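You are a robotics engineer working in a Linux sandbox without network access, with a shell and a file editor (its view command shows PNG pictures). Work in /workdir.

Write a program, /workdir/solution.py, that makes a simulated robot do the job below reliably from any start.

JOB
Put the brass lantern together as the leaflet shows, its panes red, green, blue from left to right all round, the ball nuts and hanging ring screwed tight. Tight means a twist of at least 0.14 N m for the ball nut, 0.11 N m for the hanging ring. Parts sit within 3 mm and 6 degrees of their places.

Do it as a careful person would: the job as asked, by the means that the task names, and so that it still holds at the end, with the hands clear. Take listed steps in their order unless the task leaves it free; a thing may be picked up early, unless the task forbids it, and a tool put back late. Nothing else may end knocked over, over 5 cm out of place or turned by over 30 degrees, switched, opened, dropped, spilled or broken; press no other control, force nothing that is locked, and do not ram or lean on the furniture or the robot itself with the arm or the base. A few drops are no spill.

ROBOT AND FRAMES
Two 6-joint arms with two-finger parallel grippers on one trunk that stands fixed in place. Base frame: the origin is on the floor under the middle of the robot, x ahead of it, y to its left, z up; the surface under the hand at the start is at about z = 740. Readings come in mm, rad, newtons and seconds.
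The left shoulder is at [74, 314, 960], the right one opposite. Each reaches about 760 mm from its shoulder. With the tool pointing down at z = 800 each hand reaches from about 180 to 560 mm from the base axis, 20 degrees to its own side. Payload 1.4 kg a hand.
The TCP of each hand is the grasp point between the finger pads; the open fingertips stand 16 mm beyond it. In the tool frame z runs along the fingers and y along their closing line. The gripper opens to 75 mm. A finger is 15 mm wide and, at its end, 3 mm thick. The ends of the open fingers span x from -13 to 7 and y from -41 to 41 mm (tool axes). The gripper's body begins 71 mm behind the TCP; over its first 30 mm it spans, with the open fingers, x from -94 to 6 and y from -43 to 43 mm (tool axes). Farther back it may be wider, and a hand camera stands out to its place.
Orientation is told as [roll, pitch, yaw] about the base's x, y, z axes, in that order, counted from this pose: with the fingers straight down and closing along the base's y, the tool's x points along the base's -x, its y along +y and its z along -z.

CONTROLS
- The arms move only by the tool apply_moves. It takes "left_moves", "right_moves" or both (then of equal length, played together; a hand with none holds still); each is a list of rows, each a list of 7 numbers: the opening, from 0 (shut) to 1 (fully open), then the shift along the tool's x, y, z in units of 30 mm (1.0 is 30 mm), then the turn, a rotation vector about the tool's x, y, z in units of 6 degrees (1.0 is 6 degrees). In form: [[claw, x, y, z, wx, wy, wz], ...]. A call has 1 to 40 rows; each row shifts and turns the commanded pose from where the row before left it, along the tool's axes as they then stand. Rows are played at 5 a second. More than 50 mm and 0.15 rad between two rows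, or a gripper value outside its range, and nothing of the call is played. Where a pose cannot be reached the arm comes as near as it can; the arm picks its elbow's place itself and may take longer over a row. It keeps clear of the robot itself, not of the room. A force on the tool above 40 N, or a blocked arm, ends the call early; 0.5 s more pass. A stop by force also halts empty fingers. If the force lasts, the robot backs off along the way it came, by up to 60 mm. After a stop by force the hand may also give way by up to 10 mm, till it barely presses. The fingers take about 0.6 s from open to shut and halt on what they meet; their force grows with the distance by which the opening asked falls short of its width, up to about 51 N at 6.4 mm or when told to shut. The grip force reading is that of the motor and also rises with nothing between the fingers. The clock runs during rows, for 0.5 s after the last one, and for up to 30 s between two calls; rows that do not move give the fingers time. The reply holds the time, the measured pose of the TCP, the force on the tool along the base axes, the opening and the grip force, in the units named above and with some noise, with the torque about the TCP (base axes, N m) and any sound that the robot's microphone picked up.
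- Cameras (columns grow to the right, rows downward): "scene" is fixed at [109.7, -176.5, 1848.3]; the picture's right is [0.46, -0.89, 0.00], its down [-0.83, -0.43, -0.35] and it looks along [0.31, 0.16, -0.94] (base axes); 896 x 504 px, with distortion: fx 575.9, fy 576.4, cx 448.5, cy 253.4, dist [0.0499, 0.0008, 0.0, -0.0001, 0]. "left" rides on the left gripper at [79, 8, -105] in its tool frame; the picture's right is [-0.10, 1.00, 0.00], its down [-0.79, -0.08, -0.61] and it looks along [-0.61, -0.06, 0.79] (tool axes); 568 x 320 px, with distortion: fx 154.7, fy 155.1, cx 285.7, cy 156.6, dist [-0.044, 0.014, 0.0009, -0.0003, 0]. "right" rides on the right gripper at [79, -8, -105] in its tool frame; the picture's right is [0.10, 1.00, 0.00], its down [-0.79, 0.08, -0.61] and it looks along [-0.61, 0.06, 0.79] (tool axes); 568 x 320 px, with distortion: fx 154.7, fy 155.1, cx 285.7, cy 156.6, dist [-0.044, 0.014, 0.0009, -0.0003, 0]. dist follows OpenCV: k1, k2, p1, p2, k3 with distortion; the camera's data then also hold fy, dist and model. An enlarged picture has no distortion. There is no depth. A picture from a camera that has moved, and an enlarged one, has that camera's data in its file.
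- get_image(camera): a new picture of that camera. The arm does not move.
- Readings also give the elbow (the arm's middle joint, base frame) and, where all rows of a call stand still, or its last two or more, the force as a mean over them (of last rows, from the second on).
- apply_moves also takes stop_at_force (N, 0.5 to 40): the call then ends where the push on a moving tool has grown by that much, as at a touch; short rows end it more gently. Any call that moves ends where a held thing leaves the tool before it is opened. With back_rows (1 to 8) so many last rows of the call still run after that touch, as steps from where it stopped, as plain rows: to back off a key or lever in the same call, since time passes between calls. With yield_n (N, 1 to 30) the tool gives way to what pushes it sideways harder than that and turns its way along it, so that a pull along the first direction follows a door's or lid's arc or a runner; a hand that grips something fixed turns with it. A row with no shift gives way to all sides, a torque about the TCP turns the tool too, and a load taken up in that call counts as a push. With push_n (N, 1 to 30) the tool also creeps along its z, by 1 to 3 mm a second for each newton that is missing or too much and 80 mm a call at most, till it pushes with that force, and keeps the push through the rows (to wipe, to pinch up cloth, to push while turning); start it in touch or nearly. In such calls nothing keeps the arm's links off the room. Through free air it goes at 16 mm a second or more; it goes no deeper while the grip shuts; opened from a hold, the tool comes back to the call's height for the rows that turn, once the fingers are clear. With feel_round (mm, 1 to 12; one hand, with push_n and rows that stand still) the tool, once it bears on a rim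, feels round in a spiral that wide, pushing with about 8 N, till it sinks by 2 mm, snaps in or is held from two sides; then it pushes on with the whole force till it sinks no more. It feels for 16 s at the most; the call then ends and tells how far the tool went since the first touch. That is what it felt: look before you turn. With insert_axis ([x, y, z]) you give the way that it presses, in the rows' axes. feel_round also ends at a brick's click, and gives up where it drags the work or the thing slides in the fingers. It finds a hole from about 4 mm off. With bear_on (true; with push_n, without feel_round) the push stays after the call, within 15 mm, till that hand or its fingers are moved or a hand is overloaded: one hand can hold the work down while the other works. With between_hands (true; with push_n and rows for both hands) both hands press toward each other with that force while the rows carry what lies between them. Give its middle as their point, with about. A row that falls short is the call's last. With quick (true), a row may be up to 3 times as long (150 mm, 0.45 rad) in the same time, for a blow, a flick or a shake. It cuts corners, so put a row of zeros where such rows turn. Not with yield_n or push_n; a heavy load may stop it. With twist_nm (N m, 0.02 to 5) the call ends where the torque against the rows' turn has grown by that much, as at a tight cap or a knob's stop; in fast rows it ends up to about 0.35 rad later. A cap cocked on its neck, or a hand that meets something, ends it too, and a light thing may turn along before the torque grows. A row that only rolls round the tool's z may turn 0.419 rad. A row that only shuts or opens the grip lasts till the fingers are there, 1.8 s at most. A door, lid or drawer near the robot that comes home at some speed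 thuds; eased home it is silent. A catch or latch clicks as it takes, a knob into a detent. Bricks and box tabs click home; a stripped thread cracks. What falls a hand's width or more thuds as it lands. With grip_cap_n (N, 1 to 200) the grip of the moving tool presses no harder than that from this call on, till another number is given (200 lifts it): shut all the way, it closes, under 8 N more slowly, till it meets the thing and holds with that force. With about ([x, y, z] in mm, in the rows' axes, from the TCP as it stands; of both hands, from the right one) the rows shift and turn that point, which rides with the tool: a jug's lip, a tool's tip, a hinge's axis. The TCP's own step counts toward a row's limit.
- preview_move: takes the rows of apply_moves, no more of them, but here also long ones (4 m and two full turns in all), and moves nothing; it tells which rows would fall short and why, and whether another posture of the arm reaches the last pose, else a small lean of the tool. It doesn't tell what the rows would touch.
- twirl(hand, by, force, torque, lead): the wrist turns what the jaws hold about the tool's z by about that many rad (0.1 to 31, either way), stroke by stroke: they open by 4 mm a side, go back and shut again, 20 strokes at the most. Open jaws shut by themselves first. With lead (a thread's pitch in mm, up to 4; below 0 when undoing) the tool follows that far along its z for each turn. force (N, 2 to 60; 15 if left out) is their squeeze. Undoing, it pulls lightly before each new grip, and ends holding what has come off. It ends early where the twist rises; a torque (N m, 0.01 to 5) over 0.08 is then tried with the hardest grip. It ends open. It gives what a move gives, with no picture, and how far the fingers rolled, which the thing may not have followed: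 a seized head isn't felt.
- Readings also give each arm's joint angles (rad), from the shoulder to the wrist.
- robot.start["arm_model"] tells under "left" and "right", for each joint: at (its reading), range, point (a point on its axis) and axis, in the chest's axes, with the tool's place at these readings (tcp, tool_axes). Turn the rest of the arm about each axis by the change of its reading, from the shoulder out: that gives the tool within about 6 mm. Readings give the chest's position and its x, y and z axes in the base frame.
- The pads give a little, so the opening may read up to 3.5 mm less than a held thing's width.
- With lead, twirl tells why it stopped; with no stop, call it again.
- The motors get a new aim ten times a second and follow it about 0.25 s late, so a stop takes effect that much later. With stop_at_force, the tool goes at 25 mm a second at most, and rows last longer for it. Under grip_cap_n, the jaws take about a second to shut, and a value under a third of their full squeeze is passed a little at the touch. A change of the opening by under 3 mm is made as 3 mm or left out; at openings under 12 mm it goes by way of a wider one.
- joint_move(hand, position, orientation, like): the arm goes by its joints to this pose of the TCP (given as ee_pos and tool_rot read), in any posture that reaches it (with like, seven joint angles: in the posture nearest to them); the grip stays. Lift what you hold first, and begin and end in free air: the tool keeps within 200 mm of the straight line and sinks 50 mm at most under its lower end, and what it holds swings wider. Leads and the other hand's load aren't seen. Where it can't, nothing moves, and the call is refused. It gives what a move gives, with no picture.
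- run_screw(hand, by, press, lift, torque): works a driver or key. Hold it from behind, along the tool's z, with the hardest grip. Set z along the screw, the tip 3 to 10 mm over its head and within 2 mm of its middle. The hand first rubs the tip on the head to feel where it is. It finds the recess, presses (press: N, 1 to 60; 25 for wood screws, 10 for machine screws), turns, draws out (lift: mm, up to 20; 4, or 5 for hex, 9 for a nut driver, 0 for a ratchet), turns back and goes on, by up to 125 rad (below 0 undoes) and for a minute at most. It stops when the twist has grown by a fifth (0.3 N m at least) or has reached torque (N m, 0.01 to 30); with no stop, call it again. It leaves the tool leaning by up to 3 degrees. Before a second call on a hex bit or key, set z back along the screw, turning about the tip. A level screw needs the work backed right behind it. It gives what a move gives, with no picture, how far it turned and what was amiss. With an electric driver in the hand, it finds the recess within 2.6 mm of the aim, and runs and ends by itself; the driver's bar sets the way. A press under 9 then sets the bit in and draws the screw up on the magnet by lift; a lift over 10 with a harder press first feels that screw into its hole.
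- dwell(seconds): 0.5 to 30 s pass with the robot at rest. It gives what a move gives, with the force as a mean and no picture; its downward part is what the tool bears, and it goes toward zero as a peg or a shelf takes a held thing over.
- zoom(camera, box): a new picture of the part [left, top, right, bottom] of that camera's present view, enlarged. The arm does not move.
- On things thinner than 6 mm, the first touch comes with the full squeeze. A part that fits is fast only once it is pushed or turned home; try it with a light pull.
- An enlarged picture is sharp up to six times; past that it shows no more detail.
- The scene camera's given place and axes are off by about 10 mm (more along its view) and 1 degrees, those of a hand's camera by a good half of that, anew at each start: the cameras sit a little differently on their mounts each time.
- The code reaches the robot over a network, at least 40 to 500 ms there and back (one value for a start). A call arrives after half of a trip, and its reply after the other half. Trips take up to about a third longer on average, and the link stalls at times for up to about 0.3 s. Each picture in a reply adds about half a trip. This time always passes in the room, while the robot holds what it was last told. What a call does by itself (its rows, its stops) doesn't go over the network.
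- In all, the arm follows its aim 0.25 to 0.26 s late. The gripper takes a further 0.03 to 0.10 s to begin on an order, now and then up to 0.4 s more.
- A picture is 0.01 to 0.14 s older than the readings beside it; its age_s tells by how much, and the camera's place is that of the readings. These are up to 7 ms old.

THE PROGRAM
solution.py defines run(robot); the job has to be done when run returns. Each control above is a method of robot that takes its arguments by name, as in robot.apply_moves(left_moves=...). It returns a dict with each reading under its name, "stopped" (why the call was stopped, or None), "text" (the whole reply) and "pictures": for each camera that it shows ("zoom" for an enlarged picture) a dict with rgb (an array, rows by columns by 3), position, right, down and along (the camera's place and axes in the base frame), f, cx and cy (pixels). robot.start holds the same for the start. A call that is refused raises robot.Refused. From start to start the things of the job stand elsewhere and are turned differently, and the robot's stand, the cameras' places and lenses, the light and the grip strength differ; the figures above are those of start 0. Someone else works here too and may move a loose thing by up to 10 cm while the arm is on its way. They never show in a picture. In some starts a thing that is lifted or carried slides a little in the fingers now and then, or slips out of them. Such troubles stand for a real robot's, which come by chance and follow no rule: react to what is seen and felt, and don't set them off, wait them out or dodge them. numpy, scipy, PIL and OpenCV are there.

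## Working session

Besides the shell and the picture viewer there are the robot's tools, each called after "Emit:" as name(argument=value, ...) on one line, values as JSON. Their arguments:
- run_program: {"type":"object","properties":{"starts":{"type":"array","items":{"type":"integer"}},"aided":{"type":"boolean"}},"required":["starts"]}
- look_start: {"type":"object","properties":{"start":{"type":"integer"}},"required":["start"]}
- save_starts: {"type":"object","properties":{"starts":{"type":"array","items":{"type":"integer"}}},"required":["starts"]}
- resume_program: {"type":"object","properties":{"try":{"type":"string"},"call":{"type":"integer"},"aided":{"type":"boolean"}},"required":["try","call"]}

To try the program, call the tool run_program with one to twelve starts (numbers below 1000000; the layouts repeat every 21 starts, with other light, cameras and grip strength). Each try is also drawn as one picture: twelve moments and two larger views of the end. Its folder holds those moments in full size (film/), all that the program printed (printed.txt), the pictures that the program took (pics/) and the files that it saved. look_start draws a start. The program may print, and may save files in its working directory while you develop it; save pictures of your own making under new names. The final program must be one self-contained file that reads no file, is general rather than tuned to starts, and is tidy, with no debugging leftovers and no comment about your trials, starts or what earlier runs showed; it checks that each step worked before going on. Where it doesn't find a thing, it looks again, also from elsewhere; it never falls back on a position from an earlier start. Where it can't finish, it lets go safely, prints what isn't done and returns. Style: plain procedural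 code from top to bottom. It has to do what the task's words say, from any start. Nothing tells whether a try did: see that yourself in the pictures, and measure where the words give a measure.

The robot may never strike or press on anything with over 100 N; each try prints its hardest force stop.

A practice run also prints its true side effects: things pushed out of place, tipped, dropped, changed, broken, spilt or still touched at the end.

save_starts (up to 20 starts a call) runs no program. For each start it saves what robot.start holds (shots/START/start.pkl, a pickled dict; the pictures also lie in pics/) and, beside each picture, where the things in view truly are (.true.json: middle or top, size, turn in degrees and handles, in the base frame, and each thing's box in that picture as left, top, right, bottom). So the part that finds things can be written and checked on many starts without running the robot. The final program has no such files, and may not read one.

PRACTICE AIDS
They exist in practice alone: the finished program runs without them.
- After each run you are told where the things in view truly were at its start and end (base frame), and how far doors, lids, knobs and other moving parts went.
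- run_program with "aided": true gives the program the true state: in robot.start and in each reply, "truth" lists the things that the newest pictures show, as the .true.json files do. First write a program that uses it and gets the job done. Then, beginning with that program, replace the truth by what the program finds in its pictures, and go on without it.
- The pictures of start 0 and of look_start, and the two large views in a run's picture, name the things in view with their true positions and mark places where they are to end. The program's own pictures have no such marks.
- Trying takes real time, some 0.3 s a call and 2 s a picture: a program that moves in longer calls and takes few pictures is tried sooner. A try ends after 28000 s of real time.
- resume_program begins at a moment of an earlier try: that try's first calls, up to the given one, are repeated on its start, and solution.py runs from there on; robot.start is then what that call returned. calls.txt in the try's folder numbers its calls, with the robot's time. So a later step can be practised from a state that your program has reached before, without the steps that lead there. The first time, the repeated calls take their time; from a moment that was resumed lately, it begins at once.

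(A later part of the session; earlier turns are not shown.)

View /workdir/runs/027_start115/film.png

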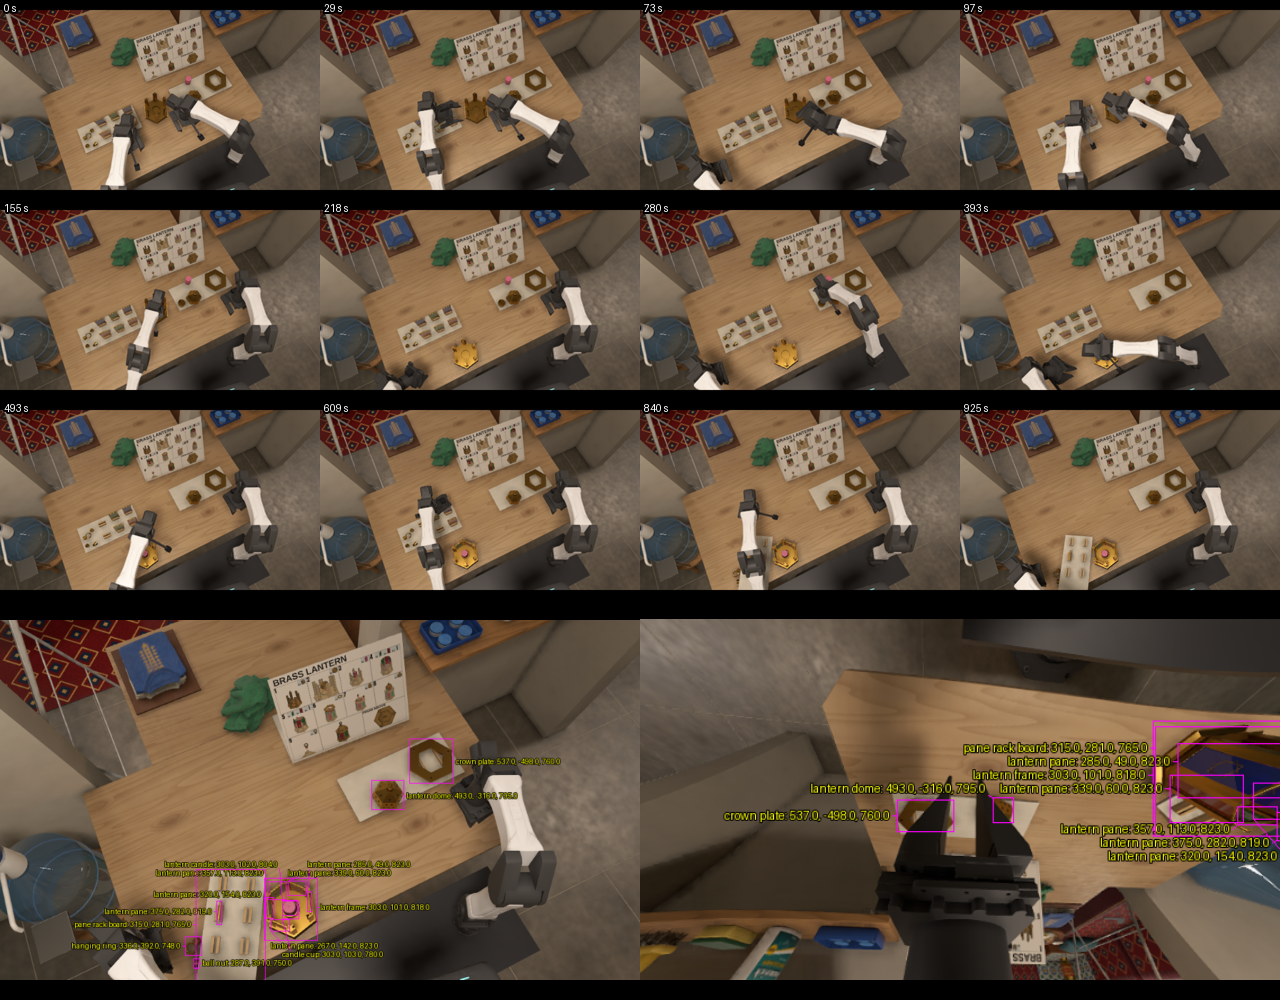

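```bash
cd /workdir; ls; ls dev; wc -l dev/src/*.py
```

```text
__pycache__
dev
pics
runs
shots
solution.py
start0
__pycache__
base0.py
dog.py
e1.py
e10.py
e11.py
e12.py
e13.py
e14.py
e15.py
e16.py
e2.py
e3.py
e4.py
e5.py
e6.py
e7.py
e8.py
e9.py
ed.py
eng0.py
fit2.pkl
k0.py
lib.py
log.py
mk.sh
mock.py
odd.sh
sfit.py
shift_to_edges.txt
src
src_014
src_015
src_016
src_017
src_019
src_021
src_027
t1.py
t10.py
t11.py
t12.py
t13.py
t14.py
t15.py
t16.py
t17.py
t18.py
t19.py
t2.py
t20.py
t21.py
t22.py
t23.py
t24.py
t25.py
t26.py
t27.py
t28.py
t29.py
t3.py
t30.py
t31.py
t32.py
t33.py
t34.py
t35.py
t36.py
t37.py
t38.py
t39.py
t4.py
t40.py
t41.py
t42.py
t43.py
t44.py
t45.py
t46.py
t47.py
t48.py
t49.py
t5.py
t50.py
t6.py
t7.py
t8.py
t9.py
tints.pkl
tools.py
v1.py
   95 dev/src/10_geometry.py
  148 dev/src/20_models.py
  159 dev/src/30_arm.py
  134 dev/src/40_plan.py
  300 dev/src/50_vision.py
  320 dev/src/60_find.py
  408 dev/src/70_grip.py
  224 dev/src/80_build.py
  132 dev/src/90_main.py
 1920 total
```

```bash
cd /workdir/dev; cat src/10_geometry.py src/20_models.py src/30_arm.py
```

```text
"""Puts the brass lantern together.

The hand cameras fit models of the parts to their pictures. Views of the frame first calibrate both
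arms. The frame is then pulled within reach and each part is picked, measured in the fingers,
steered over its place, set in and checked. Lengths are in mm, angles in rad, poses are 4 x 4 matrices.
"""
import cv2
import numpy as np
from numpy.linalg import inv, norm
from scipy.optimize import least_squares
from scipy.spatial.transform import Rotation

X, Y, Z = np.eye(3)
PI = np.pi
DEG = PI / 180
SIDE = {'left': 1, 'right': -1}
TABLE = 740.0

job = {}
arms = {}


# ---------------------------------------------------------------- geometry

def at(position):
    """Pose(s) that only shift."""
    position = np.asarray(position, float)
    pose = np.tile(np.eye(4), position.shape[:-1] + (1, 1))
    pose[..., :3, 3] = position
    return pose


def shift(x=0.0, y=0.0, z=0.0):
    return at(np.stack(np.broadcast_arrays(x, y, z), -1))


def spin(axis, angle=1.0):
    """Pose(s) that only turn, by the rotation vector axis * angle."""
    vector = np.asarray(angle, float)[..., None] * axis
    size = norm(vector, axis=-1)[..., None, None] + 1e-12
    cross = np.cross(np.eye(3), vector[..., None, :]) / size
    pose = at(np.zeros_like(vector))
    pose[..., :3, :3] += np.sin(size) * cross + (1 - np.cos(size)) * cross @ cross
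    return pose


def twist(six):
    """Pose(s) from a shift and a rotation vector."""
    return at(six[..., :3]) @ spin(six[..., 3:])


def untwist(pose):
    turn = Rotation.from_matrix(pose[..., :3, :3].reshape(-1, 3, 3)).as_rotvec()
    return np.concatenate([pose[..., :3, 3], turn.reshape(pose.shape[:-2] + (3,))], -1)


def apply(pose, points):
    """Points (n x 3) as placed by each of the poses."""
    return np.asarray(points, float) @ np.swapaxes(pose[..., :3, :3], -1, -2) + pose[..., None, :3, 3]


def unit(vector):
    return vector / (norm(vector, axis=-1, keepdims=True) + 1e-12)


def combos(*choices):
    """Every combination of the choices, as one flat array for each."""
    return [axis.ravel() for axis in np.meshgrid(*choices, indexing='ij')]


def around(count):
    return np.arange(count) * 2 * PI / count


def between(start, end, shares):
    """Poses on the straight way from start to end."""
    step = untwist(inv(start) @ end)
    return start[..., None, :, :] @ twist(step[..., None, :] * np.asarray(shares)[:, None])


def tilt_of(pose):
    return np.arccos(np.clip(pose[..., 2, 2], -1, 1))


def lies(pose):
    return bool(tilt_of(pose) > 0.6)


def heading_of(vector):
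    return np.arctan2(vector[..., 1], vector[..., 0])


DOWN = spin(Y, PI)


# ---------------------------------------------------------------- models of the parts and the gripper

def solid(points, faces):
    """A closed surface: its triangles, and its edges with the normals of the two faces at each."""
    points = np.asarray(points, float)
    _, first, same = np.unique(points.round(4) + 0.0, axis=0, return_index=True, return_inverse=True)
    faces = first[same.ravel()][faces]
    normals = np.cross(points[faces[:, 1]] - points[faces[:, 0]], points[faces[:, 2]] - points[faces[:, 0]])
    real = norm(normals, axis=1) > 1e-9
    faces, normals = faces[real], unit(normals[real])
    owner, edges = {}, []
    for index, face in enumerate(faces):
        for a, b in zip(face, np.roll(face, -1)):
            other = owner.get((b, a))
            if other is not None and normals[index] @ normals[other] < 0.99999:
                edges.append((a, b, index, other))
            owner[a, b] = index
    edges = np.array(edges)
    pairs = normals[edges[:, 2:]]
    return {'faces': points[faces], 'edges': points[edges[:, :2]], 'normals': pairs,
            'sharp': (pairs[:, 0] * pairs[:, 1]).sum(1) < np.cos(0.56)}


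def bands(rings, count):
    """Triangles that join rings of points."""
    ring, index = combos(np.arange(rings - 1), np.arange(count))
    a, b = ring * count + index, ring * count + (index + 1) % count
    return np.vstack([np.c_[a, b, b + count], np.c_[a, b + count, a + count]])


def lathe(profile, sides):
    """Turns a profile of (radius, height) points about z."""
    points = [(r * np.cos(a), r * np.sin(a), z) for r, z in profile for a in around(sides)]
    return solid(points, bands(len(profile), sides))


def loft(rings, cap=((0, 1, 2), (0, 2, 3))):
    """Joins rings of points from the bottom up, and closes both ends with the cap's triangles."""
    count, cap = len(rings[0]), np.array(cap)
    faces = [bands(len(rings), count), cap[:, ::-1], cap + count * (len(rings) - 1)]
    return solid(np.concatenate(rings), np.vstack(faces))


def rectangle(x0, x1, y0, y1, z):
    return [(x0, y0, z), (x1, y0, z), (x1, y1, z), (x0, y1, z)]


def moved(model, pose):
    return {'faces': apply(pose, model['faces']), 'edges': apply(pose, model['edges']),
            'normals': model['normals'] @ pose[:3, :3].T, 'sharp': model['sharp']}


def joined(*models):
    return {key: np.concatenate([model[key] for model in models]) for key in models[0]}


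def block(x, y, low, high, place=np.eye(4), radius=0.0):
    """An obstacle: a box of half widths x and y whose upright edges are rounded."""
    return np.r_[inv(place @ shift(z=(low + high) / 2)).ravel(), x, y, (high - low) / 2, radius]


def drum(radius, low, high, place=np.eye(4)):
    return block(radius, radius, low, high, place, radius)


FLOOR, POST_TOP, STUD_TOP, STUD_CIRCLE, SLOT = 28.0, 140.0, 157.0, 63.5, 55.0
CORNERS = spin(Z, around(6))
SIDES = spin(Z, around(6) + PI / 6)
STUDS = CORNERS[::2] @ shift(STUD_CIRCLE)
LOOP = shift(z=32.7) @ spin(X, PI / 2)
THREADED = [(0, 8), (3, 8), (3, 0), (10.9, 0), (10.9, 13)]
STUD = lathe([(0, POST_TOP), (3, POST_TOP), (3, STUD_TOP - 1), (2, STUD_TOP), (0, STUD_TOP)], 12)
HOLE = lathe([(0, 7.9), (3.8, 7.9), (3.8, 8.05), (0, 8.05)], 6)
# What tells two turns of a part apart that have the same outline.
MARKS = {'frame': joined(*[moved(STUD, pose) for pose in STUDS]),
         'crown': joined(*[moved(HOLE, pose) for pose in STUDS]),
         'cup': lathe([(0, 23.9), (19.7, 23.9), (19.7, 24.05), (0, 24.05)], 24)}


def frame_model():
    base = lathe([(0, 0), (80, 0), (80, 3), (70.3, 12.7), (70.3, 20.5), (76, 27.5), (76, FLOOR), (0, FLOOR)], 6)
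    seat = lathe([(23.5, FLOOR), (26, FLOOR), (26, 34), (23.5, 34), (23.5, FLOOR)], 24)
    jaw = apply(SIDES[0], [(61.1, -21.15, 0), (58, -21.15, 0), (58, -26.8, 0),
                           (52, -26.8, 0), (52, -21.15, 0), (49, -21.15, 0)])
    section = np.vstack([[70.55, 0, 0], jaw, [56.6, 0, 0], jaw[::-1] * (1, -1, 1)])
    half = np.array([(0, 1, 3), (1, 2, 3), (0, 3, 4), (0, 4, 7), (4, 5, 6), (4, 6, 7)])
    post = loft([section + FLOOR * Z, section + POST_TOP * Z], np.vstack([half, (14 - half[:, ::-1]) % 14]))
    return joined(base, seat, *[moved(post, pose) for pose in CORNERS], MARKS['frame'])


def pane_model():
    rims = [(26, 0, 2.5), (22.3, 3.7, 2.5), (22.3, 3.7, 1.5), (0, 55, 1.5)]
    rims = [(w, edge, -y) for w, edge, y in rims[::-1]] + rims
    rings = [[(-w, y, edge), (-w, y, 110 - edge), (w, y, 110 - edge), (w, y, edge)] for w, edge, y in rims]
    return solid(np.concatenate(rings), bands(len(rings), 4))


def dome_model():
    roof = lathe([(0, 0), (42, 0), (42, 8), (50.5, 8), (43, 41), (12.9, 69), (0, 69)], 6)
    return joined(roof, lathe([(0, 69), (11, 69), (11, 86), (3, 86), (3, 95), (0, 95)], 12))


def ring_model():
    tube = [(16.3 + 2.8 * np.cos(a), 2.8 * np.sin(a)) for a in np.r_[around(12), 0]]
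    return joined(lathe(THREADED + [(7, 13), (7, 16.7), (0, 16.7)], 20), moved(lathe(tube, 12), LOOP))


MODELS = {
    'frame': frame_model(),
    'cup': lathe([(0, 0), (22.5, 0), (22.5, 24), (19.7, 24), (19.7, 3), (0, 3)], 24),
    'candle': lathe([(0, 0), (17.9, 0), (17.9, 61.5), (16, 63.5), (0, 63.5)], 24),
    'pane': pane_model(),
    'crown': joined(lathe([(44.1, 0), (77, 0), (77, 8), (44.1, 8), (44.1, 0)], 6), MARKS['crown']),
    'dome': dome_model(),
    'nut': lathe(THREADED + [(7.7, 14.6), (5.7, 16.3), (7.1, 19.1), (7.5, 21.7),
                             (6.9, 24.5), (5.2, 26.8), (2.7, 28.3), (0, 29)], 20),
    'ring': ring_model(),
}
ROUND = ('cup', 'candle', 'nut')
# What shows of a pane's glass when it stands in its holder, and when it lies.
GLASS = [loft([rectangle(-22.3, 22.3, -1, 1, z) for z in np.linspace(foot, 106.3, 4)]) for foot in (22, 3.7)]
HEIGHT = {kind: model['faces'][..., 2].max() for kind, model in MODELS.items()}
SIZE = {kind: norm(model['faces'] - Z * HEIGHT[kind] / 2, axis=2).max() for kind, model in MODELS.items()}
TURNOVER = {kind: shift(z=height) @ spin(Y, PI) for kind, height in HEIGHT.items()}
BLOCKS = {
    'frame': [drum(80, 0, FLOOR)] + [drum(3.5, POST_TOP, STUD_TOP, pose) for pose in STUDS]
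    + [block(6.1, 6.5, FLOOR, POST_TOP, pose @ shift(SLOT, y)) for pose in SIDES for y in (-27.6, 27.6)],
    'cup': [drum(23, 0, 24)],
    'candle': [drum(18, 0, 64), drum(2, 64, 72)],
    'pane': [block(26, 2.5, 0, 110)],
    'crown': [block(14.3, 36, 0, 8, pose @ shift(52.4)) for pose in SIDES],
    'dome': [drum(50, 0, 45), drum(36, 45, 57), drum(23, 57, 68), drum(11, 68, 95)],
    'nut': [drum(11, 0, 14), drum(8, 14, 29.5)],
    'ring': [drum(11, 0, 15), drum(19.5, -3, 3, LOOP)],
}

# A finger from its root to its tip: z, its extent toward -x, and its thickness.
FINGER = np.array([(-66, -98, 24), (-53, -98, 24), (-45, -71, 21), (-37, -55, 18), (-28, -46, 15), (-20, -38, 12),
                   (-12, -31, 9), (-5, -25, 6.5), (2, -18, 5), (9, -12, 4), (16, -6, 3)], float)
FINGER_BLIND = loft([rectangle(x - 1.5, 9.5, -0.5, thick + 1.5, z + 1.5) for z, x, thick in FINGER[[0, 1, 3, 7, 10]]])
BODY_BLIND = loft([rectangle(-95, 10, -45, 45, z) for z in (-200, -66)])
FINGER_POINTS = np.array([(x, y, z) for z, reach, thick in FINGER
                          for x in np.linspace(reach, 7.5, int(3 - reach / 14)) for y in (0, thick)])
BODY_BALLS = np.array([(x, y, -81, 13) for x in (-78, -53, -28, -3) for y in (-32, -11, 11, 32)]
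                      + [(-44, 0, -110, 34), (-44, 0, -140, 34), (-44, 0, -166, 40), (85, 0, -118, 21)]
                      + [(x, 0, -121, 9) for x in (5, 25, 45, 65)], float)


# ---------------------------------------------------------------- the arms

LOWEST = np.array([-2.5, -0.4, 0.7, -1.46, 0.3, -1.98])
HIGHEST = np.array([2.9, 1.98, 2.9, 1.47, 2.85, 1.98])
STIFFNESS = np.array([80, 80, 80, 10, 10, 10]) * 1000.0
FOREARM = np.hypot(245, 60)


def shoulder(hand):
    return shift(60, 300 * SIDE[hand], 960)


def links(hand, q):
    """Poses of the forearm, the wrist and the tool of the ideal arm at joint angles q."""
    side, q = SIDE[hand], np.moveaxis(q, -1, 0)
    upper = shoulder(hand) @ spin(Z, -side * q[0]) @ shift(20) @ spin(Y, q[1])
    forearm = upper @ shift(z=264) @ spin(Y, q[2] - PI / 2)
    wrist = forearm @ shift(245, 0, 60) @ spin(Y, q[3] - PI / 2)
    tool = wrist @ shift(z=-74) @ spin(X, side * (q[4] - PI / 2)) @ spin(Z, side * q[5]) @ shift(-44, 0, -166.3) @ DOWN
    return forearm, wrist, tool


def ideal_joints(hand, tool):
    """Joint angles of the ideal arm for tool poses. Out of reach, the elbow comes out beyond its end."""
    side = SIDE[hand]
    centre = (inv(shoulder(hand)) @ tool @ shift(-44, 0, -166.3))[..., :3, 3]
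    heading = heading_of(centre)
    local = spin(Z, -heading) @ tool
    pitch = np.arctan2(-local[..., 0, 2], -local[..., 2, 2])
    lean = np.arcsin(np.clip(local[..., 1, 2], -1, 1))
    out = np.hypot(centre[..., 0], centre[..., 1]) - 20 + 74 * np.sin(pitch)
    up = centre[..., 2] + 74 * np.cos(pitch)
    bend = np.arccos(np.clip((out ** 2 + up ** 2 - 264 ** 2 - FOREARM ** 2) / (2 * 264 * FOREARM), -1, 1))
    lift = np.arctan2(out, up) - np.arctan2(FOREARM * np.sin(bend), 264 + FOREARM * np.cos(bend))
    elbow = bend + np.arctan2(60, 245)
    roll = heading_of((spin(X, -lean) @ spin(Y, -pitch) @ local @ DOWN)[..., :3, 0])
    return np.stack([-side * heading, lift, elbow, pitch + PI - lift - elbow, PI / 2 + side * lean, side * roll], -1)


def stand(hand, errors):
    """How far the arm's foot is off. The errors are six each for the joints, the foot and the camera."""
    return shoulder(hand) @ twist(errors[6:12]) @ inv(shoulder(hand))


def true_links(hand, q, errors=None):
    errors = arms[hand]['errors'] if errors is None else errors
    return stand(hand, errors) @ np.array(links(hand, q + errors[:6]))


def joints_for(hand, tool):
    """The joint readings at which the tool truly has this pose."""
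    errors = arms[hand]['errors']
    return ideal_joints(hand, inv(stand(hand, errors)) @ tool) - errors[:6]


def leeway(q):
    """How far the joints are from their ends."""
    return np.minimum(q - LOWEST, HIGHEST - q).min(-1)


def lead(hand, q, force):
    """How far the command has to lie beyond the joint angles q for the tool to push with this force."""
    places = links(hand, q + 0.001 * np.eye(7, 6))[2][:, :3, 3]
    return (places[:6] - places[6]) / 0.001 @ force / STIFFNESS


def read_pose(hand):
    roll, pitch, yaw = job['readings'][hand + '_tool_rot']
    return at(job['readings'][hand + '_ee_pos']) @ spin(Z, yaw) @ spin(Y, pitch) @ spin(X, roll) @ DOWN


def read_joints(hand):
    return ideal_joints(hand, read_pose(hand))


def tool_pose(hand):
    return true_links(hand, read_joints(hand))[2]


def goal_pose(hand):
    return true_links(hand, arms[hand]['goal'])[2]


def gap(hand):
    return job['readings'][hand + '_grip_width']


def call(control, **arguments):
    reply = getattr(job['robot'], control)(**arguments)
    if 'left_ee_pos' in reply:
        job['readings'] = reply
    return reply


def restart(hand):
    """After a call that moved the command by itself: takes the arm's place as its command."""
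    arms[hand].update(goal=read_joints(hand), trim=np.zeros(6), aim=read_pose(hand))


def take_up_slack(hand):
    """Makes the next moves count from where the arm is, whatever sag and friction hold it off its goal."""
    arm, q = arms[hand], read_joints(hand)
    arm.update(goal=q, trim=np.clip(arm['trim'] + arm['goal'] - q, -0.12, 0.12))


def play(hand, goals, **options):
    """Plays one row for each set of joint angles. Tells whether all were played in full."""
    arm = arms[hand]
    for first in range(0, len(goals), 40):
        batch = np.array(goals[first:first + 40])
        aims = links(hand, batch + arm['trim'])[2]
        steps = untwist(inv(np.concatenate([[arm['aim']], aims[:-1]])) @ aims) / np.repeat([30, 6 * DEG], 3)
        rows = [[arm['opening'] / 75, *step] for step in steps.round(6).tolist()]
        reply = call('apply_moves', **{hand + '_moves': rows}, **options)
        arm.update(goal=batch[-1], aim=aims[-1])
        if reply['stopped'] or 'short' in reply['text']:
            restart(hand)
            return False
    return True


def paced(hand, path, pace):
    """Rows along a fine path of joint angles, eased at both ends; a pace of 1 is full speed."""
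    tools = links(hand, path)[2]
    steps = untwist(inv(tools[:-1]) @ tools[1:])
    effort = np.max([norm(steps[:, :3], axis=1) / 45, norm(steps[:, 3:], axis=1) / 0.135,
                     abs(np.diff(path, axis=0)).max(1) / 0.2], 0)
    length = np.r_[0, np.cumsum(effort)]
    count = int(length[-1] / pace) + (3 if length[-1] > pace / 2 else 1)
    speeds = np.minimum(np.minimum(np.arange(count) + 1, count - np.arange(count)) / 2, 1)
    marks = np.cumsum(speeds) / speeds.sum() * length[-1]
    return list(np.stack([np.interp(marks, length, joint) for joint in path.T], 1))


def glide(hand, *poses, pace=0.3, **options):
    """Moves the tool along straight lines through the poses."""
    goals, start = [], goal_pose(hand)
    for pose in poses:
        path = joints_for(hand, between(start, pose, np.linspace(0, 1, 30)))
        if leeway(path).min() < -0.1:
            return False
        goals, start = goals + paced(hand, path, pace), pose
    return play(hand, goals, **options)


def settle(hand, pose, tolerance=0.9):
    """Corrects the command until the readings have the tool at the pose."""
    for _ in range(3):
        if norm(tool_pose(hand)[:3, 3] - pose[:3, 3]) < tolerance:
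            break
        take_up_slack(hand)
        glide(hand, pose)


def set_fingers(hand, opening, **options):
    arms[hand]['opening'] = float(np.clip(opening, 0, 75))
    play(hand, [arms[hand]['goal']], **options)
```

```bash
cd /workdir/dev; cat src/40_plan.py src/50_vision.py
```

```text
# ---------------------------------------------------------------- keeping clear

def other(hand):
    return 'left' if hand == 'right' else 'right'


def placed(blocks, pose):
    blocks = np.array(blocks)
    blocks[:, :16] = (blocks[:, :16].reshape(-1, 4, 4) @ inv(pose)).reshape(-1, 16)
    return list(blocks)


def parts_of(kind, colour=None):
    return [part for part in job['parts'] if part['kind'] == kind and colour in (None, part['colour'])]


def pose_of(part):
    """Parts that are built in ride with the frame."""
    return job['frame']['pose'] @ part['seat'] if 'seat' in part else part['pose']


def obstacles(hand, ignore=(), other_arm=True):
    """The robot's trunk and other arm, the room, and all parts that are known and not in this hand."""
    blocks = [block(300, 520, 0, 872, shift(-128)), block(200, 200, 0, 1400, shift(-150)),
              drum(105, -900, 40, shoulder(hand)), drum(105, -900, 290, shoulder(other(hand)))] + job['room']
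    if other_arm:
        forearm, wrist, tool = true_links(other(hand), arms[other(hand)]['goal'])
        blocks += [block(185, 55, -20, 115, forearm @ shift(120)), drum(55, -120, 50, wrist),
                   block(65, 70, -200, -35, tool @ shift(-44)), block(40, 55, -35, 30, tool @ shift(-20)),
                   block(55, 30, -145, -90, tool @ shift(55))]
    for part in job['parts']:
        if not any(part is skipped for skipped in (*ignore, arms[hand]['part'])):
            blocks += placed(BLOCKS[part['kind']], pose_of(part))
    return np.array(blocks)


def distance_to(blocks, points):
    """Distance from each point to the nearest block."""
    flat = points.reshape(-1, 3).astype(np.float32)
    low, high = flat.min(0), flat.max(0)
    nearest = np.full(len(flat), 200, np.float32)
    for row in blocks.astype(np.float32):
        pose, half, radius = row[:16].reshape(4, 4), row[16:19], row[19]
        span = abs(pose[:3, :3]) @ (high - low) / 2
        if (abs(pose[:3, :3] @ (low + high) / 2 + pose[:3, 3]) - span - half).max() > 90:
            continue
        x, y, z = abs(pose[:3, :3] @ flat.T + pose[:3, 3:]) - (half - (radius, radius, 0))[:, None].astype(np.float32)
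        flank = np.hypot(np.maximum(x, 0), np.maximum(y, 0)) + np.minimum(np.maximum(x, y), 0) - radius
        outside = np.hypot(np.maximum(flank, 0), np.maximum(z, 0))
        nearest = np.minimum(nearest, outside + np.minimum(np.maximum(flank, z), 0))
    return nearest.reshape(points.shape[:-1])


def clearance(hand, q, blocks, opening, load=None, ground=TABLE):
    """Least distance from the arm at joint angles q to the blocks and the ground. Fingertips may brush the ground."""
    forearm, wrist, tool = true_links(hand, q)
    fingers = FINGER_POINTS + Y * opening / 2
    hand_points = np.vstack([fingers, fingers * (1, -1, 1)] + ([] if load is None else [load]) + [BODY_BALLS[:, :3]])
    points = np.concatenate([apply(tool, hand_points), apply(wrist, [(0, 0, 0), (0, 0, -40)]),
                             apply(forearm, [(x, 0, 55) for x in (0, 60, 120, 180)])], -2)
    radii = np.r_[np.zeros(len(hand_points) - len(BODY_BALLS)), BODY_BALLS[:, 3], [40] * 6]
    heights = points[..., 2] - ground + np.where(radii > 0, -5, 5)
    return (np.minimum(distance_to(blocks, points), heights) - radii).min(-1)


def load_points(hand):
    """Points of the held part, in the tool's axes."""
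    part = arms[hand]['part']
    if part is None:
        return None
    corners = np.unique(MODELS[part['kind']]['faces'].reshape(-1, 3).round(1), axis=0)
    return apply(inv(part['grip']), corners[::len(corners) // 50 + 1])


def penalties(hand, routes, opening, blocks, margin=3.0, wanted=12.0, ground=TABLE, load=None):
    """What each route (a row of tool poses) costs for being near a joint's end or an obstacle; inf if it can't be."""
    q = joints_for(hand, routes)
    room = leeway(q).min(1)
    costs = np.full(len(routes), np.inf)
    possible = np.flatnonzero((room > 0) & (abs(np.diff(q, axis=1)).max((1, 2), initial=0) < 1.6))
    for first in range(0, len(possible), 100):
        batch = possible[first:first + 100]
        clear = clearance(hand, q[batch], blocks, opening, load, ground).min(1)
        tight = np.clip(wanted - clear, 0, None) / (wanted - margin)
        strained = np.interp(room[batch], (0, 0.04, 0.15), (1.5, 0.45, 0))
        costs[batch] = np.where(clear < margin, np.inf, tight + strained)
    return costs


def plan(hand, end):
    """Corners of a clear path in joint space from the arm's goal to the end, or None."""
    arm, blocks, load = arms[hand], obstacles(hand), load_points(hand)
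    ends = np.array([arm['goal'], end])
    places = true_links(hand, ends)[2][:, :3, 3]
    spare = clearance(hand, ends, blocks, gap(hand), load)

    def is_clear(a, b):
        path = np.linspace(a, b, int(abs(b - a) @ (22, 20, 16, 12, 10, 7)) + 3)
        away = norm(true_links(hand, path)[2][:, None, :3, 3] - places, axis=2)
        needed = np.minimum((np.minimum(spare, 25) - 3 + 0.1 * away).min(1), 22)
        return (clearance(hand, path, blocks, gap(hand), load) > needed).all()

    if is_clear(*ends):
        return list(ends)
    random = np.random.default_rng(0)
    stops = ends[0] + random.uniform(-0.1, 1.1, (600, 1)) * (ends[1] - ends[0])
    stops += random.normal(size=(600, 6)) * random.uniform(0.1, 0.7, (600, 1))
    stops = stops[leeway(stops) > 0]
    stops = stops[clearance(hand, stops, blocks, gap(hand), load) > 30]
    stops = stops[np.argsort(norm(stops[:, None] - ends, axis=2).sum(1))][:120]
    reached = [], []
    for stop in stops:
        sides = [is_clear(tip, stop) for tip in ends]
        if all(sides):
            return [ends[0], stop, ends[1]]
        if any(sides):
            reached[sides.index(True)].append(stop)
    pairs = sorted(((a, b) for a in reached[0] for b in reached[1]), key=lambda pair: norm(pair[0] - pair[1]))
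    return next(([ends[0], a, b, ends[1]] for a, b in pairs[:120] if is_clear(a, b)), None)


def travel(hand, pose):
    """Brings the tool to the pose along a clear path. Tells whether it got there."""
    arm, end = arms[hand], joints_for(hand, pose)
    corners = plan(hand, end)
    if corners is None:
        return False
    pace = 0.9 if arm['part'] is None else 0.6
    goals = [q for a, b in zip(corners, corners[1:]) for q in paced(hand, np.linspace(a, b, 40), pace)]
    if arm['part'] is None and abs(arm['trim']).max() < 0.02:
        arm['trim'] = np.zeros(6)
    return play(hand, goals)


# ---------------------------------------------------------------- pictures

def camera_pose(hand, q, errors=None):
    errors = arms[hand]['errors'] if errors is None else errors
    return true_links(hand, q, errors)[2] @ arms[hand]['mount'] @ twist(errors[12:])


def lens_of(picture):
    fy = picture.get('fy') or picture['f']
    return np.array([[picture['f'], 0, picture['cx']], [0, fy, picture['cy']], [0, 0, 1]])


def project(lens, local):
    return local[..., :2] / np.maximum(local[..., 2:], 1e-3) * np.diag(lens)[:2] + lens[:2, 2]


def tints_of(rgb):
    """Log ratios of red to green and of green to blue."""
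    logs = np.log(cv2.GaussianBlur(rgb.astype(np.float32), (0, 0), 1.0) + 6)
    return logs[..., :2] - logs[..., 1:]


def above(values, level):
    return np.clip((values - level) / 0.16 + 0.5, 0, 1)


def make_view(hand, picture):
    """A picture made ready for fitting: its edge features, colour masks and what the grippers hide."""
    logs = np.log(cv2.GaussianBlur(picture['rgb'].astype(np.float32), (0, 0), 0.7) + 25)
    tints = tints_of(picture['rgb']) - arms[hand]['wood']
    red, yellow = tints[..., 0], tints[..., 1]
    masks = {'brass': above(yellow, 0.2) * above(red, -0.15) * above(yellow - 0.6 * red, 0),
             'pink': above(red, 0.12) * above(-yellow, 0.26),
             'red': above(red - 0.3 * yellow, 0.12) * above(0.5 * red - yellow, -0.08) * above(yellow, -0.36),
             'green': above(0.5 * yellow - red, 0.16) * above(yellow, -0.3) * above(-red, 0.1),
             'blue': above(0.7 * red - yellow, 0.32) * above(-red, -0.12)}
    blinds = []
    for owner in SIDE:
        tool, half = tool_pose(owner), gap(owner) / 2
        finger = FINGER_BLIND['faces'] + Y * half
        faces = np.concatenate([finger, finger[:, ::-1] * (1, -1, 1), BODY_BLIND['faces']])
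        blinds.append(apply(tool, faces))
    q = read_joints(hand)
    view = {'hand': hand, 'q': q, 'camera': camera_pose(hand, q), 'lens': lens_of(picture), 'tints': tints,
            'features': 2 * logs - logs.mean(2, keepdims=True), 'blinds': np.concatenate(blinds)}
    seen = 1 - cover(view, view['blinds'])
    view['masks'] = {name: ((mask - 0.5) * seen).astype(np.float32) for name, mask in masks.items()}
    return view


def cover(view, faces):
    """Mask of the pixels that the faces cover."""
    mask = np.zeros(view['tints'].shape[:2], np.uint8)
    local = apply(inv(view['camera']), faces)
    for corners in project(view['lens'], local[local[..., 2].min(1) > 10]):
        cv2.fillConvexPoly(mask, corners.round().astype(np.int32), 1)
    return mask


def snap(hand, target, radius):
    """An enlarged view that holds a ball of this radius round the target."""
    whole = arms[hand]['picture']
    size = np.array(whole['rgb'].shape[1::-1], float)
    local = apply(inv(camera_pose(hand, read_joints(hand))), [target])
    distortion = np.array(whole['dist'], float)
    middle = cv2.projectPoints(local, np.zeros(3), np.zeros(3), lens_of(whole), distortion)[0].ravel()
    half = size * np.clip(whole['f'] * radius * norm(local) / local[0, 2] ** 2 / size[1], 1 / 12, 0.49)
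    middle = np.clip(middle, half, size - half)
    reply = call('zoom', camera=hand, box=np.r_[middle - half, middle + half].tolist())
    return make_view(hand, reply['pictures']['zoom'])


def pointing(direction):
    """Turn(s) that take z into the direction."""
    return spin(unit(np.cross(Z, direction)), np.arccos(np.clip(direction[..., 2], -1, 1)))


def take_viewpoint(hand, target, distance, side, spread=0.35, unlike=(), margin=20.0,
                   ignore=(), keep_off=(), face=None):
    """Moves the camera to about that distance and side of the target, with the fingers out of the way.

    It shuns the postures that it is to be unlike, and views that graze the face with that normal.
    """
    random, count = job['random'], 2500
    sides = unit(unit(np.asarray(side, float)) + random.normal(size=(count, 3)) * spread)
    distances = distance * random.uniform(0.9, 1.35, count)
    rays = unit(np.c_[random.uniform(-0.38, -0.24, count), random.uniform(-0.4, 0.4, count), np.ones(count)])
    eyes = target + sides * distances[:, None]
    tools = at(eyes) @ pointing(-sides) @ spin(Z, random.uniform(-PI, PI, count)) @ inv(pointing(rays))
    tools = tools @ at(-arms[hand]['mount'][:3, 3])
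    q = joints_for(hand, tools)
    costs = norm(sides - unit(np.asarray(side, float)), axis=1) * 0.5 / spread + 2 * distances / distance
    costs += 0.4 * abs(q - arms[hand]['goal']).max(1)
    if len(unlike):
        costs -= 3 * norm((q[:, None] - unlike) * (1, 1, 1, 1, 1, 0.6), axis=2).min(1)
    if face is not None:
        costs += 12 * np.clip(0.75 - abs(sides @ face), 0, None)
    sight = target + sides[:, None] * np.linspace(25, 0.7 * distance, 7)[:, None]
    costs += np.clip(15 - distance_to(obstacles(hand, ignore), sight).min(1), 0, 25) / 10
    blocks = np.array([*obstacles(hand), *keep_off])
    crowded = distance_to(blocks, apply(tools, [(0, 0, 0), (85, 0, -118), (-44, 0, -110)])).min(1) < margin + 20
    best = np.argsort(costs + 100 * (leeway(q) < 0) + 10 * crowded)[:300]
    tools, q = tools[best], q[best]
    load = load_points(hand)
    costs = costs[best] + penalties(hand, tools[:, None], gap(hand), blocks, margin, margin + 10, load=load)
    for _ in range(4):
        if costs.min() < np.inf and travel(hand, tools[costs.argmin()]):
            return True
        costs += 3 * (norm(q - q[costs.argmin()], axis=1) < 0.5)
    return False


# ---------------------------------------------------------------- fitting models to pictures

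def hidden(points, faces):
    """Which points lie behind one of the faces; both are given in the camera's axes."""
    volume = (faces[:, 0] * np.cross(faces[:, 1], faces[:, 2])).sum(1)
    facing = (volume < -1e-6) & (faces[..., 2].max(1) > 0)
    faces, volume = faces[facing], volume[facing, None]
    points = (points - 0.6 * unit(points)).astype(np.float32)
    a, b, c = (points @ (np.cross(faces[:, k - 1], faces[:, k]) / volume).T.astype(np.float32) for k in range(3))
    return ((np.minimum(np.minimum(a, b), c) > 0) & (a + b + c > 1)).any(1)


def outline(model, pose, spacing, creases=True):
    """Points along the edges that the model shows at this pose in the camera's axes, and their directions."""
    facing = (model['normals'] * (inv(pose)[:3, 3] - model['edges'][:, :1])).sum(2) > 0
    edges = apply(pose, model['edges'][(facing[:, 0] != facing[:, 1]) | (model['sharp'] & facing.all(1) & creases)])
    spans = edges[:, 1] - edges[:, 0]
    marks = np.r_[0, np.cumsum(norm(np.cross(spans, unit(edges[:, 0])), axis=1) + 1e-9)]
    spots = np.arange(spacing / 2, marks[-1], spacing)
    index = np.searchsorted(marks, spots, 'right') - 1
    shares = (spots - marks[index]) / np.diff(marks)[index]
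    return edges[index, 0] + spans[index] * shares[:, None], spans[index]


def sample(image, pixels):
    pixels = pixels.astype(np.float32)
    return cv2.remap(image, pixels[..., 0], pixels[..., 1], cv2.INTER_LINEAR)


def probes(view, part, pose, inset):
    """Points of the part's body, points just inside its silhouette and points just outside, in its own axes."""
    model, local = GLASS[lies(pose)] if part['kind'] == 'pane' else MODELS[part['kind']], inv(view['camera']) @ pose
    points, spans = outline(model, local, SIZE[part['kind']] / 9, creases=False)
    steps = inset * unit(np.cross(points, spans))
    faces = apply(local, model['faces'])
    left, right = hidden(9 * (points + steps), faces), hidden(9 * (points - steps), faces)
    steps *= np.where(left, 1, -1)[:, None]
    beyond = 2.2 if part['kind'] == 'pane' else 1
    inner, outer = (apply(inv(local), (points + share * steps)[left != right]) for share in (1, -beyond))
    middles = model['faces'].mean(1)
    areas = np.cumsum(norm(np.cross(*np.diff(model['faces'], axis=1).swapaxes(0, 1)), axis=1))
    return middles[np.searchsorted(areas, np.linspace(0.02, 0.98, 16) * areas[-1])], inner, outer


def mask_mean(view, part, poses, points):
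    pixels = project(view['lens'], apply(inv(view['camera']) @ poses, points))
    return sample(view['masks'][part['colour']], pixels).mean(-1) if len(points) else np.zeros(len(poses))


def contrast(view, part, poses, points):
    """How well the part's silhouette at each of the poses matches its colour in the picture, up to 1."""
    body, inner, outer = (mask_mean(view, part, poses, each) for each in points)
    return 0.4 * body + 0.7 * inner - 0.9 * outer


def scan(view, part, middle, reach, rests, step=4.0):
    """Tries the resting poses all over a disc of the table; gives the likely poses, the best first."""
    x, y = combos(*[np.arange(-reach, reach + 1, step)] * 2)
    places = at(np.c_[x + middle[0], y + middle[1], 0 * x][np.hypot(x, y) <= reach])
    found, scores = [np.zeros((0, 4, 4))], [[]]
    for rest in rests:
        points = probes(view, part, shift(middle[0], middle[1]) @ rest, 2.5)
        poses = places[mask_mean(view, part, places, apply(rest, points[0])) > 0.15] @ rest
        if len(poses):
            score = contrast(view, part, poses, points)
            best = np.argsort(-score)[:40]
            found.append(poses[best])
            scores.append(score[best])
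    return np.concatenate(found)[np.argsort(-np.concatenate(scores))]


def climb(views, part, pose, spread, rounds=7):
    """Improves the silhouette's match by ever finer random steps about the part's middle."""
    middle, score = shift(z=HEIGHT[part['kind']] / 2), 0.0
    for stage in range(rounds):
        if stage % 3 == 0:
            points = [probes(view, part, pose, 2.5 - 0.2 * stage) for view in views]
        steps = job['random'].normal(size=(200, 6)) * spread * 0.7 ** stage
        steps[0] = 0
        pivot = at((pose @ middle)[:3, 3])
        poses = pivot @ twist(steps) @ inv(pivot) @ pose
        scores = np.mean([contrast(view, part, poses, each) for view, each in zip(views, points)], 0)
        pose, score = pivot @ twist(steps[np.argsort(-scores)[:8]].mean(0)) @ inv(pivot) @ pose, scores.max()
    return pose, score


def edge_samples(view, camera, model, pose, faces, width):
    """Visible points on the model's edges, how a push moves them across, and the picture's edges near them."""
    lens, local = view['lens'], inv(camera) @ pose
    points, spans = outline(model, local, 5 * norm(local[:3, 3]) / lens[0, 0])
    pixels = project(lens, points)
    keep = (pixels > 4).all(1) & (pixels < np.array(view['tints'].shape[1::-1]) - 5).all(1) & (points[:, 2] > 20)
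    keep[keep] = ~hidden(points[keep], faces)
    points, pixels = points[keep], pixels[keep]
    if not keep.any():
        return np.zeros((0, 3)), np.zeros((0, 3)), np.zeros((0, 1)), np.zeros((0, 1))
    planes = np.cross(points, spans[keep])
    planes /= norm(planes[:, :2], axis=1, keepdims=True) + 1e-9
    across, steps = planes[:, None, :2], np.arange(-width - 2, width + 3)[:, None]
    profile = np.mean([sample(view['features'], pixels[:, None] + across * steps + along * across[..., ::-1] * (1, -1))
                       for along in (-1.5, 0, 1.5)], 0)
    slope = norm(profile[:, 2:] - profile[:, :-2], axis=2)
    before, here, after = slope[:, :-2], slope[:, 1:-1], slope[:, 2:]
    peaks = (here > before) & (here >= after) & (here > 0.05)
    offsets = steps[2:-2, 0] + peaks * 0.5 * (before - after) / np.minimum(before - 2 * here + after, -1e-6)
    pushes = planes * lens[0, 0] / points[:, 2:] @ camera[:3, :3].T
    return apply(camera, points), pushes, offsets, peaks * here ** 2 / (here ** 2 + 0.04)


def shift_to_edges(view, model, pose, reach):
    """The shift across the line of sight, up to reach, that lays most of the model's edges on the picture's."""
    camera = view['camera']
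    width = int(1.5 * reach * view['lens'][0, 0] / norm((pose - camera)[:3, 3])) + 3
    faces = apply(inv(camera), np.concatenate([apply(pose, model['faces']), view['blinds']]))
    _, pushes, _, weights = edge_samples(view, camera, model, pose, faces, width)
    if len(pushes) < 10:
        return np.zeros(3)
    x, y = combos(*[np.linspace(-reach, reach, 41)] * 2)
    shifts = np.c_[x, y] @ camera[:3, :2].T
    columns = np.clip((pushes @ shifts.T).round().astype(int) + width, 0, 2 * width)
    votes = np.take_along_axis(cv2.GaussianBlur(weights, (9, 1), 1.5), columns, 1).sum(0)
    return shifts[(votes * (1 - 0.1 * (np.hypot(x, y) / reach) ** 2)).argmax()]


def body(model, pose, pivot, slack, turn):
    """Something to fit: it may shift by about slack and turn by about turn, in the axes of the pivot."""
    return {'model': model, 'pose': pose, 'pivot': pivot, 'sigma': np.r_[slack * np.ones(3), turn * np.ones(3)]}


def fit(views, bodies, blurs=(3, 2, 1.4, 1), shakes=None):
    """Lays the bodies' edges on those in all views. Moves the bodies, and notes how well each is borne out."""
    shakes = shakes or [0.5] * len(views)
    nodes = bodies + [body(None, view['camera'], view['camera'], shake, shake * 0.2 * DEG)
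                      for view, shake in zip(views, shakes)]
    prior = np.concatenate([node['sigma'] for node in nodes]) ** -2.0
    state = np.zeros((len(nodes), 6))
    for blur in blurs:
        poses = [node['pivot'] @ twist(six) @ inv(node['pivot']) @ node['pose'] for node, six in zip(nodes, state)]
        solids = np.concatenate([apply(pose, each['model']['faces']) for each, pose in zip(bodies, poses)])
        terms = []
        for eye, view in enumerate(views, len(bodies)):
            faces = np.concatenate([apply(inv(poses[eye]), solids), apply(inv(view['camera']), view['blinds'])])
            for index, each in enumerate(bodies):
                points, pushes, offsets, weights = edge_samples(view, poses[eye], each['model'], poses[index],
                                                                faces, int(3 * blur) + 2)
                slopes = np.zeros((len(points), len(nodes), 6))
                for node, sign in ((index, 1), (eye, -1)):
                    pivot = nodes[node]['pivot'] @ at(state[node, :3])
                    local = sign * pushes @ pivot[:3, :3]
                    slopes[:, node] = np.c_[local, np.cross(apply(inv(pivot), points), local)]
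                terms.append((index, slopes.reshape(len(points), state.size), offsets, weights))
        step = np.zeros(state.size)
        for _ in range(6):
            normal, pull, support = np.diag(prior), -prior * (state.ravel() + step), [[] for _ in bodies]
            for index, slopes, offsets, weights in terms:
                misses = offsets - (slopes @ step)[:, None]
                shares = weights * np.exp(-0.5 * (misses / blur) ** 2)
                shares /= shares.sum(1, keepdims=True) + 0.25
                normal += slopes.T @ (slopes * shares.sum(1, keepdims=True)) / (2 * blur ** 2)
                pull += slopes.T @ (shares * misses).sum(1) / (2 * blur ** 2)
                support[index].append(shares.sum(1))
            step += np.linalg.solve(normal, pull)
        state += step.reshape(-1, 6)
    for each, six, values in zip(bodies, state, support):
        each['pose'] = each['pivot'] @ twist(six) @ inv(each['pivot']) @ each['pose']
        each['score'] = sum(map(sum, values)) / (sum(map(len, values)) + 10)
        each['scores'] = [sum(value) / (len(value) + 10) for value in values]


def loose_body(kind, pose, slack=4.0, turn=5 * DEG):
    turns = turn * np.array([1, 1, 0.001 if kind in ROUND else 1])
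    return body(MODELS[kind], pose, pose @ shift(z=HEIGHT[kind] / 2), slack, turns)


def right_way_round(views, kind, pose):
    """Of the two turns that the outline allows, the one in which the studs, holes or rim show in the pictures."""
    marks, support = MARKS[kind], []
    turns = pose, pose @ (TURNOVER[kind] if kind == 'cup' else CORNERS[1])
    for turned in turns:
        values = []
        for view in views:
            faces = apply(inv(view['camera']), np.concatenate([apply(turned, MODELS[kind]['faces']), view['blinds']]))
            _, _, offsets, weights = edge_samples(view, view['camera'], marks, turned, faces, 4)
            values.extend((weights * (abs(offsets) < 2.5)).max(1))
        support.append((sum(values) + 1.2) / (len(values) + 5))
    return turns[np.argmax(support)]
```

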